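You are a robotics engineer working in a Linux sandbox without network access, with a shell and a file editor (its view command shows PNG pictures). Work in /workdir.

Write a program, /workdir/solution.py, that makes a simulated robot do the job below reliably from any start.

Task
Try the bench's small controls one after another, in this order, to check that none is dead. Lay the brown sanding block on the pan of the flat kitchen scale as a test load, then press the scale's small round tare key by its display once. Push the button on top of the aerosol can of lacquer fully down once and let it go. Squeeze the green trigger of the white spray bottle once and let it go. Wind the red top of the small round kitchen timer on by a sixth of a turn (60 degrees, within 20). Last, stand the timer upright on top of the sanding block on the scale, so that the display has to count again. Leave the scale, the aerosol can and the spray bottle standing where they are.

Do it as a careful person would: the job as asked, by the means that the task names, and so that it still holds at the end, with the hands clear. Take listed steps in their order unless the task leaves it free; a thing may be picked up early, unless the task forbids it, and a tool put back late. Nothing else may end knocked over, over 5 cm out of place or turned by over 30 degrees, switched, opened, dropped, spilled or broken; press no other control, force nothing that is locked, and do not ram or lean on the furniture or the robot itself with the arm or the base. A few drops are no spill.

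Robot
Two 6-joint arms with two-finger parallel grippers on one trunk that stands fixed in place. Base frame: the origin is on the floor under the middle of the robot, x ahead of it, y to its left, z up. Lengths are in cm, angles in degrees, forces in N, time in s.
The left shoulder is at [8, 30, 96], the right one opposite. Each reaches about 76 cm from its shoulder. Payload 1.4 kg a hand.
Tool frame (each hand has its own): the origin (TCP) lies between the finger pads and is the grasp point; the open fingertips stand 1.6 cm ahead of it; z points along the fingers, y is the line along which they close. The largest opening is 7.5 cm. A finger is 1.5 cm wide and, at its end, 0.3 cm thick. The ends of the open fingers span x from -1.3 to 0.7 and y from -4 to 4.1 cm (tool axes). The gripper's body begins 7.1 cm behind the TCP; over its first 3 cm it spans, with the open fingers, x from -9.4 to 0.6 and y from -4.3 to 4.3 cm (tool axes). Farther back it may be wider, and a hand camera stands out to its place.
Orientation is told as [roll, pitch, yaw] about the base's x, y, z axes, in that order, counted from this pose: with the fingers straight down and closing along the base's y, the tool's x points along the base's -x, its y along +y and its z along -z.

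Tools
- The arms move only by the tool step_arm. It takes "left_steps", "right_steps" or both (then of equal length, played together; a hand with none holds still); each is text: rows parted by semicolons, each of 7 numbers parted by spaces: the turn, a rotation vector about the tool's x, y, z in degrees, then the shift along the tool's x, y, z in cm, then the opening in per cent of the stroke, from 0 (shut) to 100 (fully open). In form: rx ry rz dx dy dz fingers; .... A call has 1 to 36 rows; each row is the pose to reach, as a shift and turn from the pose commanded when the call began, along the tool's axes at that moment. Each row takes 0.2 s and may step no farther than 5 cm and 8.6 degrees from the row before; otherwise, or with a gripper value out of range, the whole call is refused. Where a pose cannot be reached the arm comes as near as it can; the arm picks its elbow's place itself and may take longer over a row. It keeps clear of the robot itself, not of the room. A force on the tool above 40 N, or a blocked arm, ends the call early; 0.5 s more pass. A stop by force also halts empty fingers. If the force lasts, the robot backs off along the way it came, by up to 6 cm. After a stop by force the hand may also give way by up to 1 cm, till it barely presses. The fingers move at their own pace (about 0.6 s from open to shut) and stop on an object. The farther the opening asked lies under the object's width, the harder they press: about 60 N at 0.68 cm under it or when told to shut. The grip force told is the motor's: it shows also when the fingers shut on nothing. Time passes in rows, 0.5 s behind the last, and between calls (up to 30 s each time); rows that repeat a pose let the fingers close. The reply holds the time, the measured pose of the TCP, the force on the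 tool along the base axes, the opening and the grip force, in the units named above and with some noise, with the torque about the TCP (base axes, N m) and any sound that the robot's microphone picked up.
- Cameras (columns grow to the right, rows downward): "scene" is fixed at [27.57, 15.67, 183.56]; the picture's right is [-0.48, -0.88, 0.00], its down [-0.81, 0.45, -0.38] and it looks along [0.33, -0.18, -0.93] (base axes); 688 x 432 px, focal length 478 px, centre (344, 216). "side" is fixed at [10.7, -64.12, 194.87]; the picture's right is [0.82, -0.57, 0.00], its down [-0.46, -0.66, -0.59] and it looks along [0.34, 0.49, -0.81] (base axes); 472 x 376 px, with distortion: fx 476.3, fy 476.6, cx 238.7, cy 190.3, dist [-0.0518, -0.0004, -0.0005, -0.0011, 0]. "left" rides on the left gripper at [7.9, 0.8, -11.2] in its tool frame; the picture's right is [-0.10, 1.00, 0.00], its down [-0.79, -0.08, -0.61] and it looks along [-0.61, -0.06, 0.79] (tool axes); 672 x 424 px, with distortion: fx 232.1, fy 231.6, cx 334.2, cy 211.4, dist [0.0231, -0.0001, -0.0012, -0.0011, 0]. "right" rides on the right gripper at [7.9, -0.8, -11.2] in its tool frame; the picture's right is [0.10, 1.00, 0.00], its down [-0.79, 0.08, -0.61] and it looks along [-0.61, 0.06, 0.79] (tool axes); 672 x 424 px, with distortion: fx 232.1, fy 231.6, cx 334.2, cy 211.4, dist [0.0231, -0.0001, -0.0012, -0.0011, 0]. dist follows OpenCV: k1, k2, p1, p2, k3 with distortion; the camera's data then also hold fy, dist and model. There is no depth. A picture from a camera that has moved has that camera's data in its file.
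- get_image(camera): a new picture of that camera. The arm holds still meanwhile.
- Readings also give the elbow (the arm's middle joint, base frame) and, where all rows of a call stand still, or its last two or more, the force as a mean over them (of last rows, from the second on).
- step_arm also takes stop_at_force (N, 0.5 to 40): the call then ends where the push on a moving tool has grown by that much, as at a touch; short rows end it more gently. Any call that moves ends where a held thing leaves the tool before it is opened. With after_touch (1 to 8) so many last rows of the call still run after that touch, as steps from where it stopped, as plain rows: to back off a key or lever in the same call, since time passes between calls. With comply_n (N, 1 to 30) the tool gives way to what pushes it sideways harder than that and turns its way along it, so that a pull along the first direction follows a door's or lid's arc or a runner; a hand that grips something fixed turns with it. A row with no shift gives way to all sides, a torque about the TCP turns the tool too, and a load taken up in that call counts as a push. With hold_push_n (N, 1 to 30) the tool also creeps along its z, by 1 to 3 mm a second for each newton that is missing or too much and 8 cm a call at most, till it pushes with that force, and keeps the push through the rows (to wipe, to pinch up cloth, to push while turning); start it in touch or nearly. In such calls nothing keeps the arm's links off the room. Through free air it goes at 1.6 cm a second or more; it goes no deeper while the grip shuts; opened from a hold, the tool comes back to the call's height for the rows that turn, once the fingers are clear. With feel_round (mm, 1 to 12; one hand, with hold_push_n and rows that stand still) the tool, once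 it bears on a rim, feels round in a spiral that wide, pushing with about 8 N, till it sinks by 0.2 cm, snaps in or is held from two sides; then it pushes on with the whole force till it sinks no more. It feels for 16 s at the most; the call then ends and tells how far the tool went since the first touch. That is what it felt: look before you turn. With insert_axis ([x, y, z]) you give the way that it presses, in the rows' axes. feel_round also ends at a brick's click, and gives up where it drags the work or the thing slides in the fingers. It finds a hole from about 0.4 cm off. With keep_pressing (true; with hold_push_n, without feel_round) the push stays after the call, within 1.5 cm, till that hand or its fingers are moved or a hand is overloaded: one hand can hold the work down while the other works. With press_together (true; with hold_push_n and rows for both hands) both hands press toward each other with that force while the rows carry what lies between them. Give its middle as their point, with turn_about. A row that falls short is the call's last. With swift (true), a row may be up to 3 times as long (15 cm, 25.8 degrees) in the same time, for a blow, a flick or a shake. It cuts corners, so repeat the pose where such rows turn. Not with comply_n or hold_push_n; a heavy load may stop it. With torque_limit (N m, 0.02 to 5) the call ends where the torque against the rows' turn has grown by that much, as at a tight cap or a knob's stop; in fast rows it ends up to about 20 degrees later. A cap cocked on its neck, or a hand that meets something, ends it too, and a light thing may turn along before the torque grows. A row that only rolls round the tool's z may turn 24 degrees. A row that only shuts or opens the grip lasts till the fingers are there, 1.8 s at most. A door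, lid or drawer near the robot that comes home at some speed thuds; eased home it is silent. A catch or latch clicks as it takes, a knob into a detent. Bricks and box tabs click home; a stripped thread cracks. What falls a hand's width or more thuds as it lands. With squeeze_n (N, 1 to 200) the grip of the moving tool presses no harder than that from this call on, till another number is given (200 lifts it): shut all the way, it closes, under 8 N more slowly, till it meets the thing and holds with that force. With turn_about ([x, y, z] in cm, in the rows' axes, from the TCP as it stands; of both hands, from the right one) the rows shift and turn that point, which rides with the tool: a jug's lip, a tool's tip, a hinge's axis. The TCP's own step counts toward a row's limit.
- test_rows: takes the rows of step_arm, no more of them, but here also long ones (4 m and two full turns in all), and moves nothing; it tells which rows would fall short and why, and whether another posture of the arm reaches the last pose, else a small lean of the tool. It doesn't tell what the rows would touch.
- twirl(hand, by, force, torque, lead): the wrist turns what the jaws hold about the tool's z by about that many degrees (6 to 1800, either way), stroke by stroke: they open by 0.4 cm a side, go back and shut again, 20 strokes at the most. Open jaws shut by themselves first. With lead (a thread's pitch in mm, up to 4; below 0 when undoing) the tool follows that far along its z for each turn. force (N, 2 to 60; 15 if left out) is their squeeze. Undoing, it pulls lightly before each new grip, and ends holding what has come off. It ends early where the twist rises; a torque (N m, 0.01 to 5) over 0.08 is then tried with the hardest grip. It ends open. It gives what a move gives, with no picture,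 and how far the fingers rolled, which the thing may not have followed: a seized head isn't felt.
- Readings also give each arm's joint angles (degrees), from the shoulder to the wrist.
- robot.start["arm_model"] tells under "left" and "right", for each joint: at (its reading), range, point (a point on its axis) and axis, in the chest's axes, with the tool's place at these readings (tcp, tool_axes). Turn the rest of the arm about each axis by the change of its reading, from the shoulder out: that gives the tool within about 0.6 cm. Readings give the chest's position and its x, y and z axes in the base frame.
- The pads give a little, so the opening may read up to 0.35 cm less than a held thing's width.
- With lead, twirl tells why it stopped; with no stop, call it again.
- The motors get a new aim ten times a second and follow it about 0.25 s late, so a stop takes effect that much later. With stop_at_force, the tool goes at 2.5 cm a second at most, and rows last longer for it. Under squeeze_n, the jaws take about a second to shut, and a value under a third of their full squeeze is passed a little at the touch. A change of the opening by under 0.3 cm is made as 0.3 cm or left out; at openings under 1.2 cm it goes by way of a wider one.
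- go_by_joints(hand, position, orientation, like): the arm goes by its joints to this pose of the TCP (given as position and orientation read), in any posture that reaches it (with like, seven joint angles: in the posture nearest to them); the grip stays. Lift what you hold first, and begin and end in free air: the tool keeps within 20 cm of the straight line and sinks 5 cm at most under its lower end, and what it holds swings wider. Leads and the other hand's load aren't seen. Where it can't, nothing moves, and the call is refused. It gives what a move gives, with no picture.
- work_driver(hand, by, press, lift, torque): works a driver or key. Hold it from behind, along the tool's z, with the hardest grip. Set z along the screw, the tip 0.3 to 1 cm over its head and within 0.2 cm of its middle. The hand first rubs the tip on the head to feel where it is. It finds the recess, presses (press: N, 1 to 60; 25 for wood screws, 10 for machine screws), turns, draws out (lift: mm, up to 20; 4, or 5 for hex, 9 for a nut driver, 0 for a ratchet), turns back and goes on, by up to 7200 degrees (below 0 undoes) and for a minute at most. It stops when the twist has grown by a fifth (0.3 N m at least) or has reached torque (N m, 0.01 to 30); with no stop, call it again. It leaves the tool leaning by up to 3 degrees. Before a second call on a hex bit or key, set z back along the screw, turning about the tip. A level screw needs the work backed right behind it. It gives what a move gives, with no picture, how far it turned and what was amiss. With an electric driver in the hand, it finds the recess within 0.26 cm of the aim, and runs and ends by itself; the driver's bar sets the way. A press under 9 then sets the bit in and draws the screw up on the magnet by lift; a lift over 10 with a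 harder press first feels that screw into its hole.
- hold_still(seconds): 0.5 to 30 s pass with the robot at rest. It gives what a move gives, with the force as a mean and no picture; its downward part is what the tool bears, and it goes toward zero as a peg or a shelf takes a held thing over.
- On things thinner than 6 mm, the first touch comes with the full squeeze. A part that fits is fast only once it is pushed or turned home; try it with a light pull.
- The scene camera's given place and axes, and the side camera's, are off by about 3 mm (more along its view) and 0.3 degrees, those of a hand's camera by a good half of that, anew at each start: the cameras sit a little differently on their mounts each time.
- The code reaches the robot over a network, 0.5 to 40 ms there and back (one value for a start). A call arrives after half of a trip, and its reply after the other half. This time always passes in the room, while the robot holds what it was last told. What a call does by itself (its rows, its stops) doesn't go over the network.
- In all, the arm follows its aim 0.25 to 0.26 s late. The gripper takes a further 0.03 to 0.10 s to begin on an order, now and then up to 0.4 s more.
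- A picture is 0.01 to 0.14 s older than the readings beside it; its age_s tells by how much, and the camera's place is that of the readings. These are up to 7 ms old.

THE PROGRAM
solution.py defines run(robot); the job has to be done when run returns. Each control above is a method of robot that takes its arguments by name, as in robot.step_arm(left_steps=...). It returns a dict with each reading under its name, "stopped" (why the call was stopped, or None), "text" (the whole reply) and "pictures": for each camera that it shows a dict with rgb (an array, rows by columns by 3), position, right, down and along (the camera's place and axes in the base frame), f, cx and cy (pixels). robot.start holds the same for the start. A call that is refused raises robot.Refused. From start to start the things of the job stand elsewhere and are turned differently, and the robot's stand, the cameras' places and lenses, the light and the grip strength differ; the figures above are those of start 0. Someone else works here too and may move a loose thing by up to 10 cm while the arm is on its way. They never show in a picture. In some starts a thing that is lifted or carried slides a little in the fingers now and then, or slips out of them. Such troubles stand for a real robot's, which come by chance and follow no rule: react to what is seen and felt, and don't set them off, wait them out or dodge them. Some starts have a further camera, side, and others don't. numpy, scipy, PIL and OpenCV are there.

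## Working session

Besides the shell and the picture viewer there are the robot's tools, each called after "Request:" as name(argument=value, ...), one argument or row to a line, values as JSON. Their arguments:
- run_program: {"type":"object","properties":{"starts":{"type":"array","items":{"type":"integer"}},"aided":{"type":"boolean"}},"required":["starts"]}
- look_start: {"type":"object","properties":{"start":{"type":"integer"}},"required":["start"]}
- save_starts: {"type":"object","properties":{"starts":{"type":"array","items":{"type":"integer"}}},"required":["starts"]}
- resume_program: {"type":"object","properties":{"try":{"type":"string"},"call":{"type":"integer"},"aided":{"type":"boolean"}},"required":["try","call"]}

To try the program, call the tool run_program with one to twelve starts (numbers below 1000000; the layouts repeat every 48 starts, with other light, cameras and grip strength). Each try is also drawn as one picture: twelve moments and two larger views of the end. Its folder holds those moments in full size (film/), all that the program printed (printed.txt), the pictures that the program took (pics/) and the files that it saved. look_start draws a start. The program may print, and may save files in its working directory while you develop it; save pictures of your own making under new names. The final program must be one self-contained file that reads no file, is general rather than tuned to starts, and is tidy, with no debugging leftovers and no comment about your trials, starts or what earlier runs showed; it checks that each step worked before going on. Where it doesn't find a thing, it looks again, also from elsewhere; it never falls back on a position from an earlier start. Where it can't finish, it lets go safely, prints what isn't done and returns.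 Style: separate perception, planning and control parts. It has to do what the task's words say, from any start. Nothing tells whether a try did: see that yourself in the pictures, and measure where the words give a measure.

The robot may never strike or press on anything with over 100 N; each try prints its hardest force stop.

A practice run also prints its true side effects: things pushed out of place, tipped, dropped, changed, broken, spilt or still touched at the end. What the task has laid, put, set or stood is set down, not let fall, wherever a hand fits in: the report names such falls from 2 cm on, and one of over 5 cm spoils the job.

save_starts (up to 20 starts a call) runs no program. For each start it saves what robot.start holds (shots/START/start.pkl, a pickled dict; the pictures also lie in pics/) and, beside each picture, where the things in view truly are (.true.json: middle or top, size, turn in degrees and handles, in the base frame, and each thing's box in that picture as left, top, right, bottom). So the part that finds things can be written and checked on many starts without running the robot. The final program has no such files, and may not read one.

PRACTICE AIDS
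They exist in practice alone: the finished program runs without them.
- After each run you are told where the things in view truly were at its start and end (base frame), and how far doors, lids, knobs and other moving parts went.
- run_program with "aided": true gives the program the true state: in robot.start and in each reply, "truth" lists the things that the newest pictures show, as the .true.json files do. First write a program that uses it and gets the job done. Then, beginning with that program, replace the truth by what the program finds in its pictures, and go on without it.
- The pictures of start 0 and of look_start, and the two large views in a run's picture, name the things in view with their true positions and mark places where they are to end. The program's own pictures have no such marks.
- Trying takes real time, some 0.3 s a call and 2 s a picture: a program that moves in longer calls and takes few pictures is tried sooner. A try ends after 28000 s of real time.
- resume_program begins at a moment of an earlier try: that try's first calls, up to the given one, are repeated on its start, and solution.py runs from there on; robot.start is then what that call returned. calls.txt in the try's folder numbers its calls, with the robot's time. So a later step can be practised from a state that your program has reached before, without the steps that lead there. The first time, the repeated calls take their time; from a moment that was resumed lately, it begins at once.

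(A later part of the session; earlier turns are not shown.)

View /workdir/out/z.png

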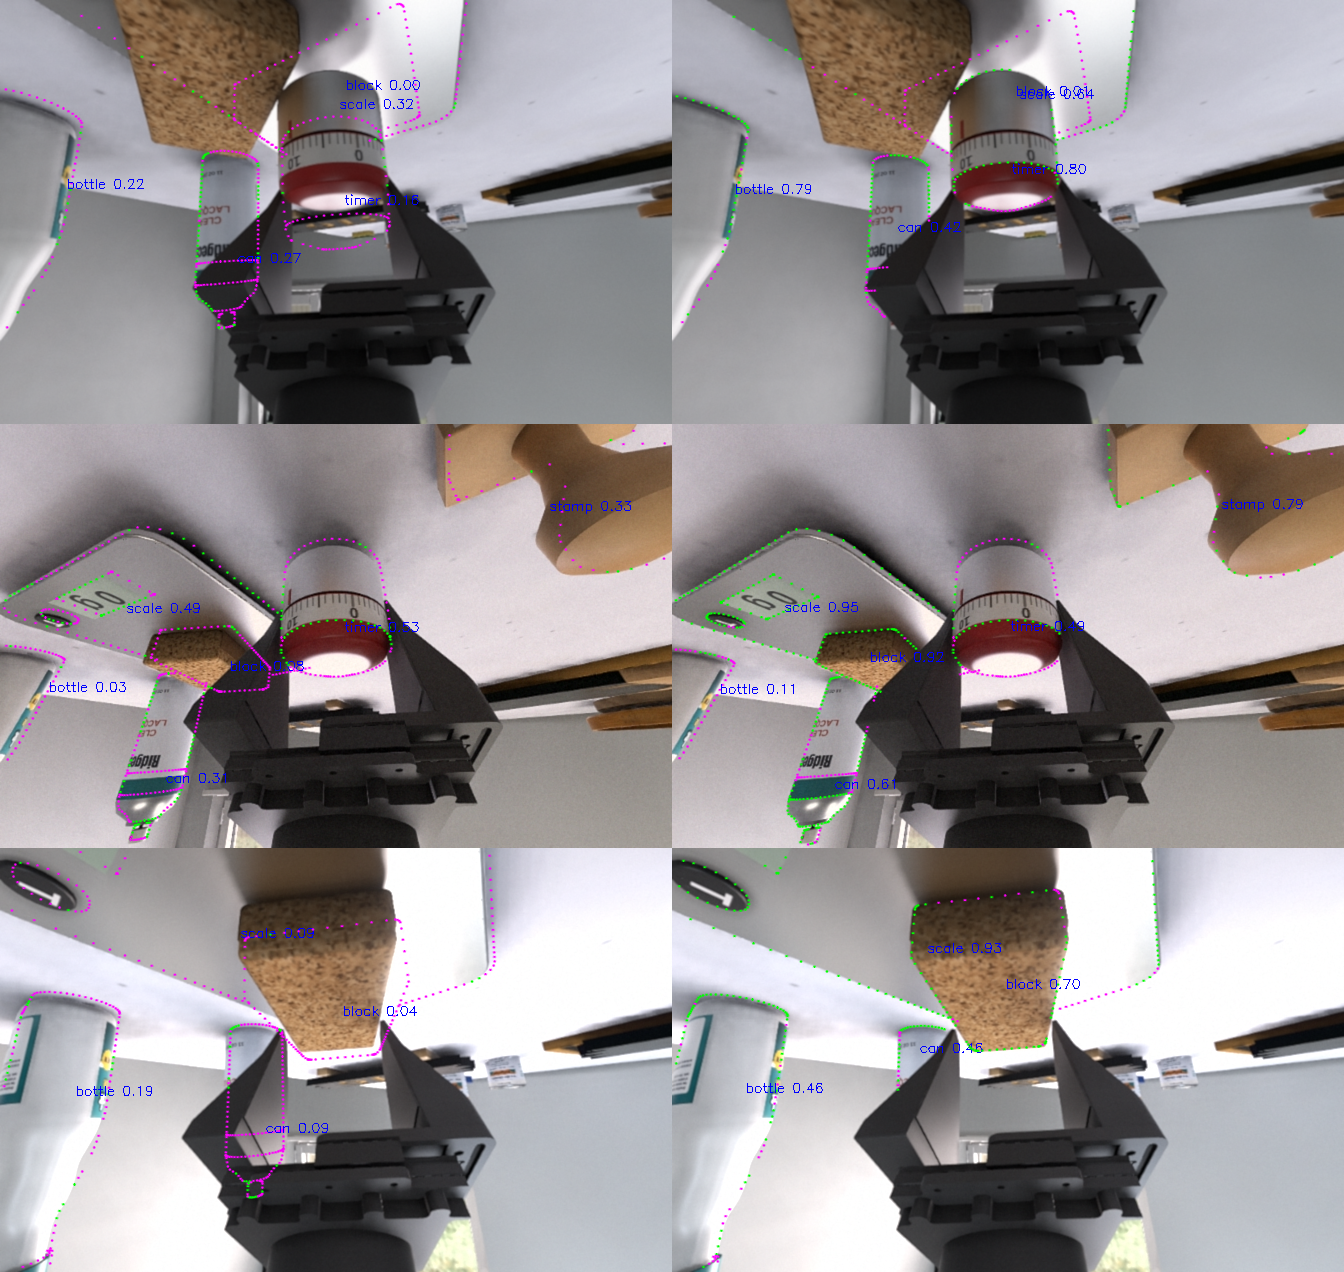

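Request:
run_program(
  starts=[40,41,42,43,44,45,46,47,35,28,30,39],
  aided=true,
)

```text
start 40: the program ran to its end; ended at 315 s after 140 calls; force stops 0; side effects: none; picture: runs/031_start40/film.png
truly, at the start (base frame, cm): sanding block middle [38.7, 20.9, 81.5], turned -1.0 degrees; kitchen scale pan top [51.8, 5.0, 81.8], turned -90.0 degrees; kitchen scale tare button middle [41.4, -0.5, 81.9], slid to -0.0 (shut 0.0, open 0.2); lacquer spray button middle [60.0, -13.0, 99.2], slid to -0.0 (shut 0.0, open 0.3); spray bottle trigger middle [45.0, -24.9, 102.5], turned to -0.0 degrees (shut 0.0, open 20.0); dial middle [51.8, 20.8, 84.8], turned to 0.0 degrees (shut 0.0, open 355.0); kitchen timer middle [51.8, 20.8, 81.7], turned 127.0 degrees; rubber stamp middle [43.0, 30.0, 83.9], turned -90.0 degrees; spray bottle middle [45.0, -21.3, 93.5], turned 90.0 degrees; lacquer spray can middle [60.0, -13.0, 89.0], turned -90.0 degrees; kitchen scale middle [50.0, 5.0, 80.9], turned -90.0 degrees; middle table drawer middle [56.1, 55.0, 70.1], slid to 0.0 (shut 0.0, open 32.0); right table drawer middle [56.1, 4.5, 70.1], slid to 0.0 (shut 0.0, open 32.0); paint can key middle [65.0, 64.8, 80.3], turned -78.0 degrees
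truly, at the end (base frame, cm): sanding block middle [51.8, 4.9, 83.3], turned 1.0 degrees; kitchen scale pan top [51.8, 5.0, 81.8], turned -90.0 degrees; kitchen scale tare button middle [41.4, -0.5, 81.9], slid to -0.0 (shut 0.0, open 0.2); lacquer spray button middle [60.0, -13.0, 99.2], slid to -0.0 (shut 0.0, open 0.3); spray bottle trigger middle [45.1, -25.4, 102.5], turned to -0.0 degrees (shut 0.0, open 20.0); dial middle [51.8, 4.9, 89.6], turned to 63.3 degrees (shut 0.0, open 355.0); kitchen timer middle [51.8, 4.9, 86.5], turned -54.0 degrees; spray bottle middle [45.0, -21.7, 93.5], turned 91.0 degrees; rubber stamp middle [43.0, 30.0, 83.9], turned -90.0 degrees; lacquer spray can middle [60.0, -13.0, 89.0], turned -90.0 degrees; kitchen scale middle [50.0, 5.0, 80.9], turned -90.0 degrees
truly, parts that move: kitchen scale tare button slides from 0 (shut) to 2 (open) mm: -0 at the start, -0 to 2 on the way, -0 at the end; lacquer spray button slides from 0 (shut) to 3 (open) mm: -0 at the start, -0 to -0 on the way, -0 at the end; spray bottle trigger turns from 0 (shut) to 20 (open) degrees: -0 at the start, -0 to 20 on the way, -0 at the end; dial turns from 0 (shut) to 355 (open) degrees: 0 at the start, 0 to 67.6 on the way, 63.3 at the end; middle table drawer slides from 0 (shut) to 320 (open) mm: 0 at the start, 0 to 0 on the way, 0 at the end; right table drawer slides from 0 (shut) to 320 (open) mm: 0 at the start, 0 to 0 on the way, 0 at the end
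All steps are done. The dial was read at 67 degrees.

start 41: the program ran to its end; ended at 222 s after 100 calls; force stops 0; side effects: none; picture: runs/031_start41/film.png
truly, at the start (base frame, cm): sanding block middle [43.2, 20.7, 81.5], turned -11.0 degrees; kitchen scale pan top [51.8, 5.0, 81.8], turned -90.0 degrees; kitchen scale tare button middle [41.4, -0.5, 81.9], slid to -0.0 (shut 0.0, open 0.2); lacquer spray button middle [60.0, -13.0, 99.2], slid to -0.0 (shut 0.0, open 0.3); spray bottle trigger middle [45.0, -24.9, 102.5], turned to -0.0 degrees (shut 0.0, open 20.0); dial middle [58.7, 18.9, 84.8], turned to 0.0 degrees (shut 0.0, open 355.0); kitchen timer middle [58.7, 18.9, 81.7], turned -71.0 degrees; rubber stamp middle [43.0, 30.0, 83.9], turned -90.0 degrees; spray bottle middle [45.0, -21.3, 93.5], turned 90.0 degrees; lacquer spray can middle [60.0, -13.0, 89.0], turned -90.0 degrees; kitchen scale middle [50.0, 5.0, 80.9], turned -90.0 degrees; right table drawer middle [56.1, 4.5, 70.1], slid to 0.0 (shut 0.0, open 32.0); middle table drawer middle [56.1, 55.0, 70.1], slid to 0.0 (shut 0.0, open 32.0)
truly, at the end (base frame, cm): sanding block middle [51.8, 4.8, 83.3], turned -10.0 degrees; kitchen scale pan top [51.8, 5.0, 81.8], turned -90.0 degrees; kitchen scale tare button middle [41.4, -0.5, 81.9], slid to -0.0 (shut 0.0, open 0.2); lacquer spray button middle [60.0, -13.0, 99.2], slid to -0.0 (shut 0.0, open 0.3); spray bottle trigger middle [45.1, -25.4, 102.5], turned to -0.0 degrees (shut 0.0, open 20.0); dial middle [51.8, 4.7, 89.6], turned to 63.2 degrees (shut 0.0, open 355.0); kitchen timer middle [51.8, 4.7, 86.5], turned -72.0 degrees; spray bottle middle [45.0, -21.7, 93.5], turned 91.0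 degrees; rubber stamp middle [43.0, 30.0, 83.9], turned -90.0 degrees; lacquer spray can middle [60.0, -13.0, 89.0], turned -90.0 degrees
truly, parts that move: kitchen scale tare button slides from 0 (shut) to 2 (open) mm: -0 at the start, -0 to 2 on the way, -0 at the end; lacquer spray button slides from 0 (shut) to 3 (open) mm: -0 at the start, -0 to -0 on the way, -0 at the end; spray bottle trigger turns from 0 (shut) to 20 (open) degrees: -0 at the start, -0 to 20 on the way, -0 at the end; dial turns from 0 (shut) to 355 (open) degrees: 0 at the start, 0 to 66.3 on the way, 63.2 at the end; right table drawer slides from 0 (shut) to 320 (open) mm: 0 at the start, 0 to 0 on the way, 0 at the end; middle table drawer slides from 0 (shut) to 320 (open) mm: 0 at the start, 0 to 0 on the way, 0 at the end
All steps are done. The dial was read at 66 degrees.

start 42: the program ran to its end; ended at 221 s after 113 calls; force stops 0; side effects: none; picture: runs/031_start42/film.png
truly, at the start (base frame, cm): sanding block middle [48.0, 9.0, 81.5], turned -90.0 degrees; kitchen scale pan top [56.8, -5.0, 81.8], turned -90.0 degrees; kitchen scale tare button middle [46.4, -10.5, 81.9], slid to -0.0 (shut 0.0, open 0.2); lacquer spray button middle [65.0, -23.0, 99.2], slid to -0.0 (shut 0.0, open 0.3); spray bottle trigger middle [50.0, -34.9, 102.5], turned to -0.0 degrees (shut 0.0, open 20.0); dial middle [71.6, 12.5, 84.8], turned to 0.0 degrees (shut 0.0, open 355.0); kitchen timer middle [71.6, 12.5, 81.7], turned -108.0 degrees; rubber stamp middle [48.0, 20.0, 83.9], turned -90.0 degrees; spray bottle middle [50.0, -31.3, 93.5], turned 90.0 degrees; middle table drawer middle [61.1, 45.0, 70.1], slid to 0.0 (shut 0.0, open 32.0); lacquer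 spray can middle [65.0, -23.0, 89.0], turned -90.0 degrees; kitchen scale middle [55.0, -5.0, 80.9], turned -90.0 degrees; paint can key middle [70.0, 54.8, 80.3], turned -78.0 degrees; right table drawer middle [61.1, -5.5, 70.1], slid to 0.0 (shut 0.0, open 32.0)
truly, at the end (base frame, cm): sanding block middle [56.8, -4.9, 83.3], turned -110.0 degrees; kitchen scale pan top [56.8, -5.1, 81.8], turned -90.0 degrees; kitchen scale tare button middle [46.4, -10.6, 81.9], slid to -0.0 (shut 0.0, open 0.2); lacquer spray button middle [65.0, -23.0, 99.2], slid to -0.0 (shut 0.0, open 0.3); spray bottle trigger middle [49.9, -35.1, 102.5], turned to -0.0 degrees (shut 0.0, open 20.0); dial middle [56.7, -5.0, 89.6], turned to 62.7 degrees (shut 0.0, open 355.0); kitchen timer middle [56.7, -5.0, 86.5], turned -112.0 degrees; spray bottle middle [49.9, -31.4, 93.5], turned 90.0 degrees; rubber stamp middle [48.0, 20.0, 83.9], turned -90.0 degrees; lacquer spray can middle [65.0, -23.0, 89.0], turned -90.0 degrees
truly, parts that move: kitchen scale tare button slides from 0 (shut) to 2 (open) mm: -0 at the start, -0 to 2 on the way, -0 at the end; lacquer spray button slides from 0 (shut) to 3 (open) mm: -0 at the start, -0 to -0 on the way, -0 at the end; spray bottle trigger turns from 0 (shut) to 20 (open) degrees: -0 at the start, -0 to 20 on the way, -0 at the end; dial turns from 0 (shut) to 355 (open) degrees: 0 at the start, 0 to 66.1 on the way, 62.7 at the end; middle table drawer slides from 0 (shut) to 320 (open) mm: 0 at the start, 0 to 0 on the way, 0 at the end; right table drawer slides from 0 (shut) to 320 (open) mm: 0 at the start, 0 to 0 on the way, 0 at the end
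All steps are done. The dial was read at 66 degrees.

start 43: the program ran to its end; ended at 390 s after 179 calls; force stops 0; side effects: none; picture: runs/031_start43/film.png
truly, at the start (base frame, cm): sanding block middle [39.7, 14.0, 81.5], turned 11.0 degrees; kitchen scale pan top [51.8, 0.0, 81.8], turned -90.0 degrees; kitchen scale tare button middle [41.4, -5.5, 81.9], slid to -0.0 (shut 0.0, open 0.2); lacquer spray button middle [60.0, -18.0, 99.2], slid to -0.0 (shut 0.0, open 0.3); spray bottle trigger middle [45.0, -29.9, 102.5], turned to -0.0 degrees (shut 0.0, open 20.0); dial middle [60.8, 23.2, 84.8], turned to 0.0 degrees (shut 0.0, open 355.0); kitchen timer middle [60.8, 23.2, 81.7], turned -149.0 degrees; rubber stamp middle [43.0, 25.0, 83.9], turned -90.0 degrees; spray bottle middle [45.0, -26.3, 93.5], turned 90.0 degrees; middle table drawer middle [56.1, 50.0, 70.1], slid to 0.0 (shut 0.0, open 32.0); lacquer spray can middle [60.0, -18.0, 89.0], turned -90.0 degrees; kitchen scale middle [50.0, 0.0, 80.9], turned -90.0 degrees; right table drawer middle [56.1, -0.5, 70.1], slid to 0.0 (shut 0.0, open 32.0); paint can key middle [65.0, 59.8, 80.3], turned -78.0 degrees
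truly, at the end (base frame, cm): sanding block middle [52.0, -0.4, 83.3], turned 10.0 degrees; kitchen scale pan top [51.8, 0.0, 81.8], turned -90.0 degrees; kitchen scale tare button middle [41.4, -5.5, 81.9], slid to -0.0 (shut 0.0, open 0.2); lacquer spray button middle [60.0, -18.0, 99.2], slid to -0.0 (shut 0.0, open 0.3); spray bottle trigger middle [44.2, -29.8, 102.5], turned to -0.0 degrees (shut 0.0, open 20.0); dial middle [51.9, -0.5, 89.6], turned to 62.5 degrees (shut 0.0, open 355.0); kitchen timer middle [51.9, -0.5, 86.5], turned -85.0 degrees; spray bottle middle [44.6, -26.2, 93.5], turned 83.0 degrees; rubber stamp middle [43.0, 25.0, 83.9], turned -90.0 degrees; lacquer spray can middle [60.0, -18.0, 89.0], turned -90.0 degrees
truly, parts that move: kitchen scale tare button slides from 0 (shut) to 2 (open) mm: -0 at the start, -0 to 2 on the way, -0 at the end; lacquer spray button slides from 0 (shut) to 3 (open) mm: -0 at the start, -0 to -0 on the way, -0 at the end; spray bottle trigger turns from 0 (shut) to 20 (open) degrees: -0 at the start, -0 to 20 on the way, -0 at the end; dial turns from 0 (shut) to 355 (open) degrees: 0 at the start, 0 to 67.5 on the way, 62.5 at the end; middle table drawer slides from 0 (shut) to 320 (open) mm: 0 at the start, 0 to 0 on the way, 0 at the end; right table drawer slides from 0 (shut) to 320 (open) mm: 0 at the start, 0 to 0 on the way, 0 at the end
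All steps are done. The dial was read at 63 degrees.

start 44: the program ran to its end; ended at 294 s after 142 calls; force stops 0; side effects: none; picture: runs/031_start44/film.png
truly, at the start (base frame, cm): sanding block middle [43.0, 14.0, 81.5], turned -90.0 degrees; kitchen scale pan top [51.8, 0.0, 81.8], turned -90.0 degrees; kitchen scale tare button middle [41.4, -5.5, 81.9], slid to -0.0 (shut 0.0, open 0.2); lacquer spray button middle [60.0, -18.0, 99.2], slid to -0.0 (shut 0.0, open 0.3); spray bottle trigger middle [45.0, -29.9, 102.5], turned to -0.0 degrees (shut 0.0, open 20.0); dial middle [59.5, 26.5, 84.8], turned to 0.0 degrees (shut 0.0, open 355.0); kitchen timer middle [59.5, 26.5, 81.7], turned 29.0 degrees; rubber stamp middle [43.0, 25.0, 83.9], turned -90.0 degrees; spray bottle middle [45.0, -26.3, 93.5], turned 90.0 degrees; middle table drawer middle [56.1, 50.0, 70.1], slid to 0.0 (shut 0.0, open 32.0); lacquer spray can middle [60.0, -18.0, 89.0], turned -90.0 degrees; kitchen scale middle [50.0, 0.0, 80.9], turned -90.0 degrees; right table drawer middle [56.1, -0.5, 70.1], slid to 0.0 (shut 0.0, open 32.0); paint can key middle [65.0, 59.8, 80.3], turned -78.0 degrees
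truly, at the end (base frame, cm): sanding block middle [52.1, 0.1, 83.3], turned -91.0 degrees; kitchen scale pan top [51.8, 0.0, 81.8], turned -90.0 degrees; kitchen scale tare button middle [41.4, -5.5, 81.9], slid to -0.0 (shut 0.0, open 0.2); lacquer spray button middle [60.0, -18.0, 99.2], slid to -0.0 (shut 0.0, open 0.3); spray bottle trigger middle [44.7, -29.9, 102.5], turned to -0.0 degrees (shut 0.0, open 20.0); dial middle [51.9, 0.2, 89.6], turned to 62.7 degrees (shut 0.0, open 355.0); kitchen timer middle [51.9, 0.2, 86.5], turned -32.0 degrees; spray bottle middle [44.9, -26.2, 93.5], turned 88.0 degrees; rubber stamp middle [43.0, 25.0, 83.9], turned -90.0 degrees; lacquer spray can middle [60.0, -18.0, 89.0], turned -90.0 degrees
truly, parts that move: kitchen scale tare button slides from 0 (shut) to 2 (open) mm: -0 at the start, -0 to 2 on the way, -0 at the end; lacquer spray button slides from 0 (shut) to 3 (open) mm: -0 at the start, -0 to -0 on the way, -0 at the end; spray bottle trigger turns from 0 (shut) to 20 (open) degrees: -0 at the start, -0 to 20 on the way, -0 at the end; dial turns from 0 (shut) to 355 (open) degrees: 0 at the start, 0 to 67.8 on the way, 62.7 at the end; middle table drawer slides from 0 (shut) to 320 (open) mm: 0 at the start, 0 to 0 on the way, 0 at the end; right table drawer slides from 0 (shut) to 320 (open) mm: 0 at the start, 0 to 0 on the way, 0 at the end
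All steps are done. The dial was read at 66 degrees.

start 45: the program ran to its end; ended at 366 s after 181 calls; force stops 0; side effects: none; picture: runs/031_start45/film.png
truly, at the start (base frame, cm): sanding block middle [48.0, 9.0, 81.5], turned -90.0 degrees; kitchen scale pan top [56.8, -5.0, 81.8], turned -90.0 degrees; kitchen scale tare button middle [46.4, -10.5, 81.9], slid to -0.0 (shut 0.0, open 0.2); lacquer spray button middle [65.0, -23.0, 99.2], slid to -0.0 (shut 0.0, open 0.3); spray bottle trigger middle [50.0, -34.9, 102.5], turned to -0.0 degrees (shut 0.0, open 20.0); dial middle [70.2, 9.7, 84.8], turned to 0.0 degrees (shut 0.0, open 355.0); kitchen timer middle [70.2, 9.7, 81.7], turned -168.0 degrees; rubber stamp middle [48.0, 20.0, 83.9], turned -90.0 degrees; spray bottle middle [50.0, -31.3, 93.5], turned 90.0 degrees; middle table drawer middle [61.1, 45.0, 70.1], slid to 0.0 (shut 0.0, open 32.0); lacquer spray can middle [65.0, -23.0, 89.0], turned -90.0 degrees; kitchen scale middle [55.0, -5.0, 80.9], turned -90.0 degrees; paint can key middle [70.0, 54.8, 80.3], turned -78.0 degrees; right table drawer middle [61.1, -5.5, 70.1], slid to 0.0 (shut 0.0, open 32.0)
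truly, at the end (base frame, cm): sanding block middle [56.9, -4.9, 83.3], turned -110.0 degrees; kitchen scale pan top [56.8, -5.0, 81.8], turned -90.0 degrees; kitchen scale tare button middle [46.4, -10.5, 81.9], slid to -0.0 (shut 0.0, open 0.2); lacquer spray button middle [65.0, -23.0, 99.2], slid to -0.0 (shut 0.0, open 0.3); spray bottle trigger middle [49.5, -34.8, 102.5], turned to -0.0 degrees (shut 0.0, open 20.0); dial middle [56.5, -4.7, 89.6], turned to 64.5 degrees (shut 0.0, open 355.0); kitchen timer middle [56.5, -4.7, 86.5], turned -70.0 degrees; spray bottle middle [49.8, -31.1, 93.5], turned 86.0 degrees; rubber stamp middle [48.0, 20.0, 83.9], turned -90.0 degrees; lacquer spray can middle [65.0, -23.0, 89.0], turned -90.0 degrees
truly, parts that move: kitchen scale tare button slides from 0 (shut) to 2 (open) mm: -0 at the start, -0 to 2 on the way, -0 at the end; lacquer spray button slides from 0 (shut) to 3 (open) mm: -0 at the start, -0 to -0 on the way, -0 at the end; spray bottle trigger turns from 0 (shut) to 20 (open) degrees: -0 at the start, -0 to 20 on the way, -0 at the end; dial turns from 0 (shut) to 355 (open) degrees: 0 at the start, 0 to 67.8 on the way, 64.5 at the end; middle table drawer slides from 0 (shut) to 320 (open) mm: 0 at the start, 0 to 0 on the way, 0 at the end; right table drawer slides from 0 (shut) to 320 (open) mm: 0 at the start, 0 to 0 on the way, 0 at the end
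All steps are done. The dial was read at 69 degrees.

start 46: the program ran to its end; ended at 71 s after 47 calls; force stops 0; side effects: sanding block was let fall 3 cm into its place; picture: runs/031_start46/film.png
truly, at the start (base frame, cm): sanding block middle [50.5, 20.2, 81.5], turned -1.0 degrees; kitchen scale pan top [56.8, 5.0, 81.8], turned -90.0 degrees; kitchen scale tare button middle [46.4, -0.5, 81.9], slid to -0.0 (shut 0.0, open 0.2); lacquer spray button middle [65.0, -13.0, 99.2], slid to -0.0 (shut 0.0, open 0.3); spray bottle trigger middle [50.0, -24.9, 102.5], turned to -0.0 degrees (shut 0.0, open 20.0); dial middle [67.5, 31.0, 84.8], turned to 0.0 degrees (shut 0.0, open 355.0); kitchen timer middle [67.5, 31.0, 81.7], turned -138.0 degrees; rubber stamp middle [48.0, 30.0, 83.9], turned -90.0 degrees; spray bottle middle [50.0, -21.3, 93.5], turned 90.0 degrees; kitchen scale middle [55.0, 5.0, 80.9], turned -90.0 degrees; middle table drawer middle [61.1, 55.0, 70.1], slid to 0.0 (shut 0.0, open 32.0); right table drawer middle [61.1, 4.5, 70.1], slid to 0.0 (shut 0.0, open 32.0); lacquer spray can middle [65.0, -13.0, 89.0], turned -90.0 degrees
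truly, at the end (base frame, cm): sanding block middle [51.6, 17.0, 81.5], turned 4.0 degrees; kitchen scale pan top [56.8, 5.0, 81.8], turned -90.0 degrees; kitchen scale tare button middle [46.4, -0.5, 81.9], slid to -0.0 (shut 0.0, open 0.2); lacquer spray button middle [65.0, -13.0, 99.2], slid to -0.0 (shut 0.0, open 0.3); spray bottle trigger middle [50.0, -24.9, 102.5], turned to -0.0 degrees (shut 0.0, open 20.0); dial middle [67.5, 31.0, 84.8], turned to 0.0 degrees (shut 0.0, open 355.0); kitchen timer middle [67.5, 31.0, 81.7], turned -138.0 degrees; spray bottle middle [50.0, -21.3, 93.5], turned 90.0 degrees; rubber stamp middle [48.0, 30.0, 83.9], turned -90.0 degrees
truly, parts that move: kitchen scale tare button slides from 0 (shut) to 2 (open) mm: -0 at the start, -0 to -0 on the way, -0 at the end; lacquer spray button slides from 0 (shut) to 3 (open) mm: -0 at the start, -0 to -0 on the way, -0 at the end; spray bottle trigger turns from 0 (shut) to 20 (open) degrees: -0 at the start, -0 to -0 on the way, -0 at the end; dial turns from 0 (shut) to 355 (open) degrees: 0 at the start, 0 to 0 on the way, 0 at the end; middle table drawer slides from 0 (shut) to 320 (open) mm: 0 at the start, 0 to 0 on the way, 0 at the end; right table drawer slides from 0 (shut) to 320 (open) mm: 0 at the start, 0 to 0 on the way, 0 at the end
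Stopped, as no hand can carry the block. Not done: lay the block on the scale; press the tare key; push the can's button; squeeze the trigger; wind the timer; stand the timer on the block.

start 47: the program ran to its end; ended at 330 s after 169 calls; force stops 0; side effects: none; picture: runs/031_start47/film.png
truly, at the start (base frame, cm): sanding block middle [48.0, 9.0, 81.5], turned -90.0 degrees; kitchen scale pan top [56.8, -5.0, 81.8], turned -90.0 degrees; kitchen scale tare button middle [46.4, -10.5, 81.9], slid to -0.0 (shut 0.0, open 0.2); lacquer spray button middle [65.0, -23.0, 99.2], slid to -0.0 (shut 0.0, open 0.3); spray bottle trigger middle [50.0, -34.9, 102.5], turned to -0.0 degrees (shut 0.0, open 20.0); dial middle [70.5, 18.5, 84.8], turned to 0.0 degrees (shut 0.0, open 355.0); kitchen timer middle [70.5, 18.5, 81.7], turned 114.0 degrees; rubber stamp middle [48.0, 20.0, 83.9], turned -90.0 degrees; spray bottle middle [50.0, -31.3, 93.5], turned 90.0 degrees; middle table drawer middle [61.1, 45.0, 70.1], slid to 0.0 (shut 0.0, open 32.0); lacquer spray can middle [65.0, -23.0, 89.0], turned -90.0 degrees; kitchen scale middle [55.0, -5.0, 80.9], turned -90.0 degrees; paint can key middle [70.0, 54.8, 80.3], turned -78.0 degrees; right table drawer middle [61.1, -5.5, 70.1], slid to 0.0 (shut 0.0, open 32.0)
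truly, at the end (base frame, cm): sanding block middle [57.1, -4.9, 83.3], turned -110.0 degrees; kitchen scale pan top [56.8, -5.1, 81.8], turned -90.0 degrees; kitchen scale tare button middle [46.4, -10.6, 81.9], slid to -0.0 (shut 0.0, open 0.2); lacquer spray button middle [65.0, -23.0, 99.2], slid to -0.0 (shut 0.0, open 0.3); spray bottle trigger middle [49.9, -34.9, 102.5], turned to -0.0 degrees (shut 0.0, open 20.0); dial middle [56.7, -5.1, 89.6], turned to 62.4 degrees (shut 0.0, open 355.0); kitchen timer middle [56.7, -5.1, 86.5], turned -50.0 degrees; spray bottle middle [50.0, -31.2, 93.5], turned 89.0 degrees; rubber stamp middle [48.0, 20.0, 83.9], turned -90.0 degrees; lacquer spray can middle [65.0, -23.0, 89.0], turned -90.0 degrees
truly, parts that move: kitchen scale tare button slides from 0 (shut) to 2 (open) mm: -0 at the start, -0 to 2 on the way, -0 at the end; lacquer spray button slides from 0 (shut) to 3 (open) mm: -0 at the start, -0 to -0 on the way, -0 at the end; spray bottle trigger turns from 0 (shut) to 20 (open) degrees: -0 at the start, -0 to 20 on the way, -0 at the end; dial turns from 0 (shut) to 355 (open) degrees: 0 at the start, 0 to 67.4 on the way, 62.4 at the end; middle table drawer slides from 0 (shut) to 320 (open) mm: 0 at the start, 0 to 0 on the way, 0 at the end; right table drawer slides from 0 (shut) to 320 (open) mm: 0 at the start, 0 to 0 on the way, 0 at the end
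All steps are done. The dial was read at 67 degrees.

start 35: the program ran to its end; ended at 273 s after 137 calls; force stops 0; side effects: none; picture: runs/031_start35/film.png
truly, at the start (base frame, cm): sanding block middle [43.0, 9.0, 81.5], turned -90.0 degrees; kitchen scale pan top [51.8, -5.0, 81.8], turned -90.0 degrees; kitchen scale tare button middle [41.4, -10.5, 81.9], slid to -0.0 (shut 0.0, open 0.2); lacquer spray button middle [60.0, -23.0, 99.2], slid to -0.0 (shut 0.0, open 0.3); spray bottle trigger middle [45.0, -34.9, 102.5], turned to -0.0 degrees (shut 0.0, open 20.0); dial middle [65.5, 10.2, 84.8], turned to 0.0 degrees (shut 0.0, open 355.0); kitchen timer middle [65.5, 10.2, 81.7], turned -12.0 degrees; rubber stamp middle [43.0, 20.0, 83.9], turned -90.0 degrees; spray bottle middle [45.0, -31.3, 93.5], turned 90.0 degrees; kitchen scale middle [50.0, -5.0, 80.9], turned -90.0 degrees; middle table drawer middle [56.1, 45.0, 70.1], slid to 0.0 (shut 0.0, open 32.0); lacquer spray can middle [60.0, -23.0, 89.0], turned -90.0 degrees; right table drawer middle [56.1, -5.5, 70.1], slid to 0.0 (shut 0.0, open 32.0); paint can key middle [65.0, 54.8, 80.3], turned -78.0 degrees
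truly, at the end (base frame, cm): sanding block middle [51.8, -5.1, 83.3], turned -90.0 degrees; kitchen scale pan top [51.8, -5.1, 81.8], turned -89.0 degrees; kitchen scale tare button middle [41.5, -10.7, 81.9], slid to -0.0 (shut 0.0, open 0.2); lacquer spray button middle [60.0, -23.0, 99.2], slid to -0.0 (shut 0.0, open 0.3); spray bottle trigger middle [44.5, -34.7, 102.5], turned to -0.0 degrees (shut 0.0, open 20.0); dial middle [51.2, -5.2, 89.6], turned to 62.2 degrees (shut 0.0, open 355.0); kitchen timer middle [51.2, -5.2, 86.5], turned -72.0 degrees; spray bottle middle [44.8, -31.0, 93.5], turned 86.0 degrees; rubber stamp middle [43.0, 20.0, 83.9], turned -90.0 degrees; lacquer spray can middle [60.0, -23.0, 89.0], turned -90.0 degrees
truly, parts that move: kitchen scale tare button slides from 0 (shut) to 2 (open) mm: -0 at the start, -0 to 2 on the way, -0 at the end; lacquer spray button slides from 0 (shut) to 3 (open) mm: -0 at the start, -0 to -0 on the way, -0 at the end; spray bottle trigger turns from 0 (shut) to 20 (open) degrees: -0 at the start, -0 to 20 on the way, -0 at the end; dial turns from 0 (shut) to 355 (open) degrees: 0 at the start, 0 to 66.1 on the way, 62.2 at the end; middle table drawer slides from 0 (shut) to 320 (open) mm: 0 at the start, 0 to 0 on the way, 0 at the end; right table drawer slides from 0 (shut) to 320 (open) mm: 0 at the start, 0 to 0 on the way, 0 at the end
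All steps are done. The dial was read at 66 degrees.

start 28: the program ran to its end; ended at 296 s after 134 calls; force stops 0; side effects: none; picture: runs/031_start28/film.png
truly, at the start (base frame, cm): sanding block middle [48.9, 11.0, 81.5], turned -14.0 degrees; kitchen scale pan top [61.8, -5.0, 81.8], turned -90.0 degrees; kitchen scale tare button middle [51.4, -10.5, 81.9], slid to -0.0 (shut 0.0, open 0.2); lacquer spray button middle [70.0, -23.0, 99.2], slid to -0.0 (shut 0.0, open 0.3); spray bottle trigger middle [55.0, -34.9, 102.5], turned to -0.0 degrees (shut 0.0, open 20.0); dial middle [59.7, 22.4, 84.8], turned to 0.0 degrees (shut 0.0, open 355.0); kitchen timer middle [59.7, 22.4, 81.7], turned 16.0 degrees; rubber stamp middle [53.0, 20.0, 83.9], turned -90.0 degrees; spray bottle middle [55.0, -31.3, 93.5], turned 90.0 degrees; middle table drawer middle [66.1, 45.0, 70.1], slid to 0.0 (shut 0.0, open 32.0); kitchen scale middle [60.0, -5.0, 80.9], turned -90.0 degrees; lacquer spray can middle [70.0, -23.0, 89.0], turned -90.0 degrees
truly, at the end (base frame, cm): sanding block middle [62.2, -5.4, 83.3], turned -19.0 degrees; kitchen scale pan top [61.8, -5.0, 81.8], turned -90.0 degrees; kitchen scale tare button middle [51.4, -10.5, 81.9], slid to -0.0 (shut 0.0, open 0.2); lacquer spray button middle [70.0, -23.0, 99.2], slid to -0.0 (shut 0.0, open 0.3); spray bottle trigger middle [54.9, -35.0, 102.5], turned to -0.0 degrees (shut 0.0, open 20.0); dial middle [62.3, -5.6, 89.6], turned to 60.3 degrees (shut 0.0, open 355.0); kitchen timer middle [62.3, -5.6, 86.5], turned -53.0 degrees; spray bottle middle [54.9, -31.3, 93.5], turned 89.0 degrees; rubber stamp middle [53.0, 20.0, 83.9], turned -90.0 degrees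; lacquer spray can middle [70.0, -23.0, 89.0], turned -90.0 degrees
truly, parts that move: kitchen scale tare button slides from 0 (shut) to 2 (open) mm: -0 at the start, -0 to 2 on the way, -0 at the end; lacquer spray button slides from 0 (shut) to 3 (open) mm: -0 at the start, -0 to -0 on the way, -0 at the end; spray bottle trigger turns from 0 (shut) to 20 (open) degrees: -0 at the start, -0 to 20 on the way, -0 at the end; dial turns from 0 (shut) to 355 (open) degrees: 0 at the start, 0 to 68.1 on the way, 60.3 at the end; middle table drawer slides from 0 (shut) to 320 (open) mm: 0 at the start, 0 to 0 on the way, 0 at the end; right table drawer slides from 0 (shut) to 320 (open) mm: 0 at the start, 0 to 0 on the way, 0 at the end
All steps are done. The dial was read at 64 degrees.

start 30: the program ran to its end; ended at 352 s after 175 calls; force stops 0; side effects: none; picture: runs/031_start30/film.png
truly, at the start (base frame, cm): sanding block middle [45.6, 9.0, 81.5], turned -2.0 degrees; kitchen scale pan top [51.8, -5.0, 81.8], turned -90.0 degrees; kitchen scale tare button middle [41.4, -10.5, 81.9], slid to -0.0 (shut 0.0, open 0.2); lacquer spray button middle [60.0, -23.0, 99.2], slid to -0.0 (shut 0.0, open 0.3); spray bottle trigger middle [45.0, -34.9, 102.5], turned to -0.0 degrees (shut 0.0, open 20.0); dial middle [67.2, 12.9, 84.8], turned to 0.0 degrees (shut 0.0, open 355.0); kitchen timer middle [67.2, 12.9, 81.7], turned -176.0 degrees; rubber stamp middle [43.0, 20.0, 83.9], turned -90.0 degrees; spray bottle middle [45.0, -31.3, 93.5], turned 90.0 degrees; middle table drawer middle [56.1, 45.0, 70.1], slid to 0.0 (shut 0.0, open 32.0); kitchen scale middle [50.0, -5.0, 80.9], turned -90.0 degrees; lacquer spray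 can middle [60.0, -23.0, 89.0], turned -90.0 degrees; right table drawer middle [56.1, -5.5, 70.1], slid to 0.0 (shut 0.0, open 32.0); paint can key middle [65.0, 54.8, 80.3], turned -78.0 degrees
truly, at the end (base frame, cm): sanding block middle [52.0, -5.4, 83.3], turned 0.0 degrees; kitchen scale pan top [51.8, -5.0, 81.8], turned -90.0 degrees; kitchen scale tare button middle [41.4, -10.5, 81.9], slid to -0.0 (shut 0.0, open 0.2); lacquer spray button middle [60.0, -23.0, 99.2], slid to -0.0 (shut 0.0, open 0.3); spray bottle trigger middle [44.8, -34.9, 102.5], turned to -0.0 degrees (shut 0.0, open 20.0); dial middle [52.0, -5.1, 89.6], turned to 62.8 degrees (shut 0.0, open 355.0); kitchen timer middle [52.0, -5.1, 86.5], turned -41.0 degrees; spray bottle middle [44.9, -31.2, 93.5], turned 89.0 degrees; rubber stamp middle [43.0, 20.0, 83.9], turned -90.0 degrees; lacquer spray can middle [60.0, -23.0, 89.0], turned -90.0 degrees
truly, parts that move: kitchen scale tare button slides from 0 (shut) to 2 (open) mm: -0 at the start, -0 to 2 on the way, -0 at the end; lacquer spray button slides from 0 (shut) to 3 (open) mm: -0 at the start, -0 to -0 on the way, -0 at the end; spray bottle trigger turns from 0 (shut) to 20 (open) degrees: -0 at the start, -0 to 20 on the way, -0 at the end; dial turns from 0 (shut) to 355 (open) degrees: 0 at the start, 0 to 67.4 on the way, 62.8 at the end; middle table drawer slides from 0 (shut) to 320 (open) mm: 0 at the start, 0 to 0 on the way, 0 at the end; right table drawer slides from 0 (shut) to 320 (open) mm: 0 at the start, 0 to 0 on the way, 0 at the end
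All steps are done. The dial was read at 66 degrees.

start 39: the program ran to its end; ended at 339 s after 169 calls; force stops 0; side effects: none; picture: runs/031_start39/film.png
truly, at the start (base frame, cm): sanding block middle [41.1, 9.6, 81.5], turned 17.0 degrees; kitchen scale pan top [51.8, -5.0, 81.8], turned -90.0 degrees; kitchen scale tare button middle [41.4, -10.5, 81.9], slid to -0.0 (shut 0.0, open 0.2); lacquer spray button middle [60.0, -23.0, 99.2], slid to -0.0 (shut 0.0, open 0.3); spray bottle trigger middle [45.0, -34.9, 102.5], turned to -0.0 degrees (shut 0.0, open 20.0); dial middle [65.4, 13.1, 84.8], turned to 0.0 degrees (shut 0.0, open 355.0); kitchen timer middle [65.4, 13.1, 81.7], turned -179.0 degrees; rubber stamp middle [43.0, 20.0, 83.9], turned -90.0 degrees; spray bottle middle [45.0, -31.3, 93.5], turned 90.0 degrees; kitchen scale middle [50.0, -5.0, 80.9], turned -90.0 degrees; middle table drawer middle [56.1, 45.0, 70.1], slid to 0.0 (shut 0.0, open 32.0); lacquer spray can middle [60.0, -23.0, 89.0], turned -90.0 degrees; right table drawer middle [56.1, -5.5, 70.1], slid to 0.0 (shut 0.0, open 32.0); paint can key middle [65.0, 54.8, 80.3], turned -78.0 degrees
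truly, at the end (base frame, cm): sanding block middle [51.9, -5.1, 83.3], turned 20.0 degrees; kitchen scale pan top [51.8, -5.0, 81.8], turned -90.0 degrees; kitchen scale tare button middle [41.4, -10.5, 81.9], slid to -0.0 (shut 0.0, open 0.2); lacquer spray button middle [60.0, -23.0, 99.2], slid to -0.0 (shut 0.0, open 0.3); spray bottle trigger middle [44.5, -34.8, 102.5], turned to -0.0 degrees (shut 0.0, open 20.0); dial middle [51.5, -5.1, 89.6], turned to 61.9 degrees (shut 0.0, open 355.0); kitchen timer middle [51.5, -5.1, 86.5], turned -61.0 degrees; spray bottle middle [44.8, -31.1, 93.5], turned 85.0 degrees; rubber stamp middle [43.0, 20.0, 83.9], turned -90.0 degrees; lacquer spray can middle [60.0, -23.0, 89.0], turned -90.0 degrees
truly, parts that move: kitchen scale tare button slides from 0 (shut) to 2 (open) mm: -0 at the start, -0 to 2 on the way, -0 at the end; lacquer spray button slides from 0 (shut) to 3 (open) mm: -0 at the start, -0 to -0 on the way, -0 at the end; spray bottle trigger turns from 0 (shut) to 20 (open) degrees: -0 at the start, -0 to 20 on the way, -0 at the end; dial turns from 0 (shut) to 355 (open) degrees: 0 at the start, 0 to 65.3 on the way, 61.9 at the end; middle table drawer slides from 0 (shut) to 320 (open) mm: 0 at the start, 0 to 0 on the way, 0 at the end; right table drawer slides from 0 (shut) to 320 (open) mm: 0 at the start, 0 to 0 on the way, 0 at the end
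All steps are done. The dial was read at 70 degrees.
```

```bash
cd /workdir/runs; awk -v a=14 -v b=34 '{n=substr($2,2)+0} n>=a&&n<=b' 031_start46/out.txt | cut -c1-230; grep -c TROUBLE 031*/out.txt
```

```text
 21.0 #14 view side sc0.79 bl1.00 ti0.74 ca0.74 bo0.74 st0.99
 21.0 #15 view left sc0.84 bl1.00 ti0.75 ca0.72 bo0.59 st0.67 d=[ 0.  -0.  -0.  -0.  -0.  -0.1]
 21.0 #16 view right sc0.70 bl0.89 ti0.93 ca0.57 bo0.84 st0.74 d=[-0.  -0.1 -0.1 -0.1  0.2  0. ]
 21.0 #16 survey sc(55.3,5.1,80.0|0) bl(51.1,20.6,80.0|-2) ti(68.2,31.3,80.0|0) ca(65.4,-12.7,80.0|1) bo(50.7,-20.6,80.0|0) st(48.4,30.2,80.0|0)
 28.8 #17 follow l 1 (51.1,20.6,88.4 az-2 t38) lag [ 0.2 -0.2  0.  -0.2 -0.3 -0.2]
 28.8 #17 set_fingers (7.5,) 7.49 T bl[50.5, 20.2, 81.5]|-1,0 ti[67.5, 31.0, 81.7]|-138,0 0.0 -0.0 -0.0 -0.0
 28.8 #18 view left sc0.93 bl1.00 ti0.80 ca0.69 st0.93 d=[-0.1  0.4 -0.2  0.7  0.7 -0.2]
 28.8 #18 look ok bl(50.7,20.3,80.0|-1)  T bl[50.5, 20.2, 81.5]|-1,0 ti[67.5, 31.0, 81.7]|-138,0 0.0 -0.0 -0.0 -0.0
 30.9 #19 follow l 1 (50.7,20.3,88.4 az-1 t38) lag [-0.1 -0.  -0.2  0.3  0.2 -0.3]
 30.9 #19 settle [-0.09 -0.03 -0.15  0.29  0.17 -0.3 ]
 34.0 #20 follow l 1 (50.7,20.3,83.4 az-1 t29) lag [-0.1 -0.1 -0.  -0.4  0.1  0. ]
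 34.0 #20 settle [-0.11 -0.06 -0.04 -0.43  0.05  0.01]
 34.0 #21 view left sc0.94 bl0.93 ca0.65 st0.90 d=[ 0.2 -0.1 -0.   0.  -0.4 -0.1]
 34.0 #21 look ok bl(50.7,20.4,80.0|-1)  T bl[50.5, 20.2, 81.5]|-1,0 ti[67.5, 31.0, 81.7]|-138,0 0.0 -0.0 -0.0 -0.0
 35.7 #22 settle [ 0.08 -0.05  0.01 -0.13 -0.03  0.07]
 35.7 #23 view left sc0.94 bl0.97 ca0.63 st0.84 d=[-0.  -0.1 -0.1 -0.  -0.1  0. ]
 35.7 #23 look ok bl(50.7,20.4,80.0|-1)  T bl[50.5, 20.2, 81.5]|-1,0 ti[67.5, 31.0, 81.7]|-138,0 0.0 -0.0 -0.0 -0.0
 38.6 #24 set_fingers (0,) 6.12 T bl[50.5, 20.1, 81.5]|-2,0 ti[67.5, 31.0, 81.7]|-138,0 0.0 -0.0 -0.0 -0.0
 40.6 #25 follow l 1 (50.6,20.3,85.3 az-1 t30) lag [ 0.1  0.1  0.   0.2 -0.1  0.1]
 40.6 #26 view left sc0.94 ti0.51 ca0.66 st0.96 bl0.66 d=[-0.  -0.  -0.1 -0.1  0.1  0.1] load bl(50.6,20.5,81.8|-1)
 40.6 #26 look ok   T bl[50.5, 20.3, 83.4]|-1,0 ti[67.5, 31.0, 81.7]|-138,0 0.0 -0.0 -0.0 -0.0
 43.9 #27 STOP stopped in row 9 (left hand): the held thing left the tool; the commanded pose is now the measured one
 44.7 #28 TROUBLE Failure('the left arm was stopped (stopped in row 9 (left hand): the held thing left the tool; the commanded pose is now the measured one)') bl[51.6, 17.0, 81.5]|4,0 ti[67.5, 31.0, 81.7]|-138,0 0.0 -0.0 -0.0 -0.0
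 47.0 #29 set_fingers (7.5,) 7.49 T bl[51.6, 17.0, 81.5]|4,0 ti[67.5, 31.0, 81.7]|-138,0 0.0 -0.0 -0.0 -0.0
 50.4 #30 follow l 2 (52.4,16.4,92.5 az-3 t39) lag [-0.1  0.  -0.1  0.2  0.3 -0.3]
 55.1 #31 follow l 1 (32.0,36.0,108.0 az-22 t43) lag [-0.1 -0.   0.3  0.1 -0.6  0.1]
 55.1 #31 set_fingers (7.5,) 7.49 T bl[51.6, 17.0, 81.5]|4,0 ti[67.5, 31.0, 81.7]|-138,0 0.0 -0.0 -0.0 -0.0
 55.1 #32 view scene sc1.00 ti0.70 ca0.76 bo0.68 st0.90 bl0.99
 55.1 #33 view side sc0.79 ti0.72 ca0.73 bo0.76 st0.99 bl1.00
 55.1 #34 view left sc0.84 ti0.78 ca0.68 bo0.60 st0.67 bl0.92 d=[-0.  -0.2  0.1 -0.4 -0.3 -0.2]
031_start28/out.txt:0
031_start30/out.txt:0
031_start35/out.txt:1
031_start39/out.txt:0
031_start40/out.txt:0
031_start41/out.txt:0
031_start42/out.txt:0
031_start43/out.txt:0
031_start44/out.txt:0
031_start45/out.txt:0
031_start46/out.txt:5
031_start47/out.txt:0
```

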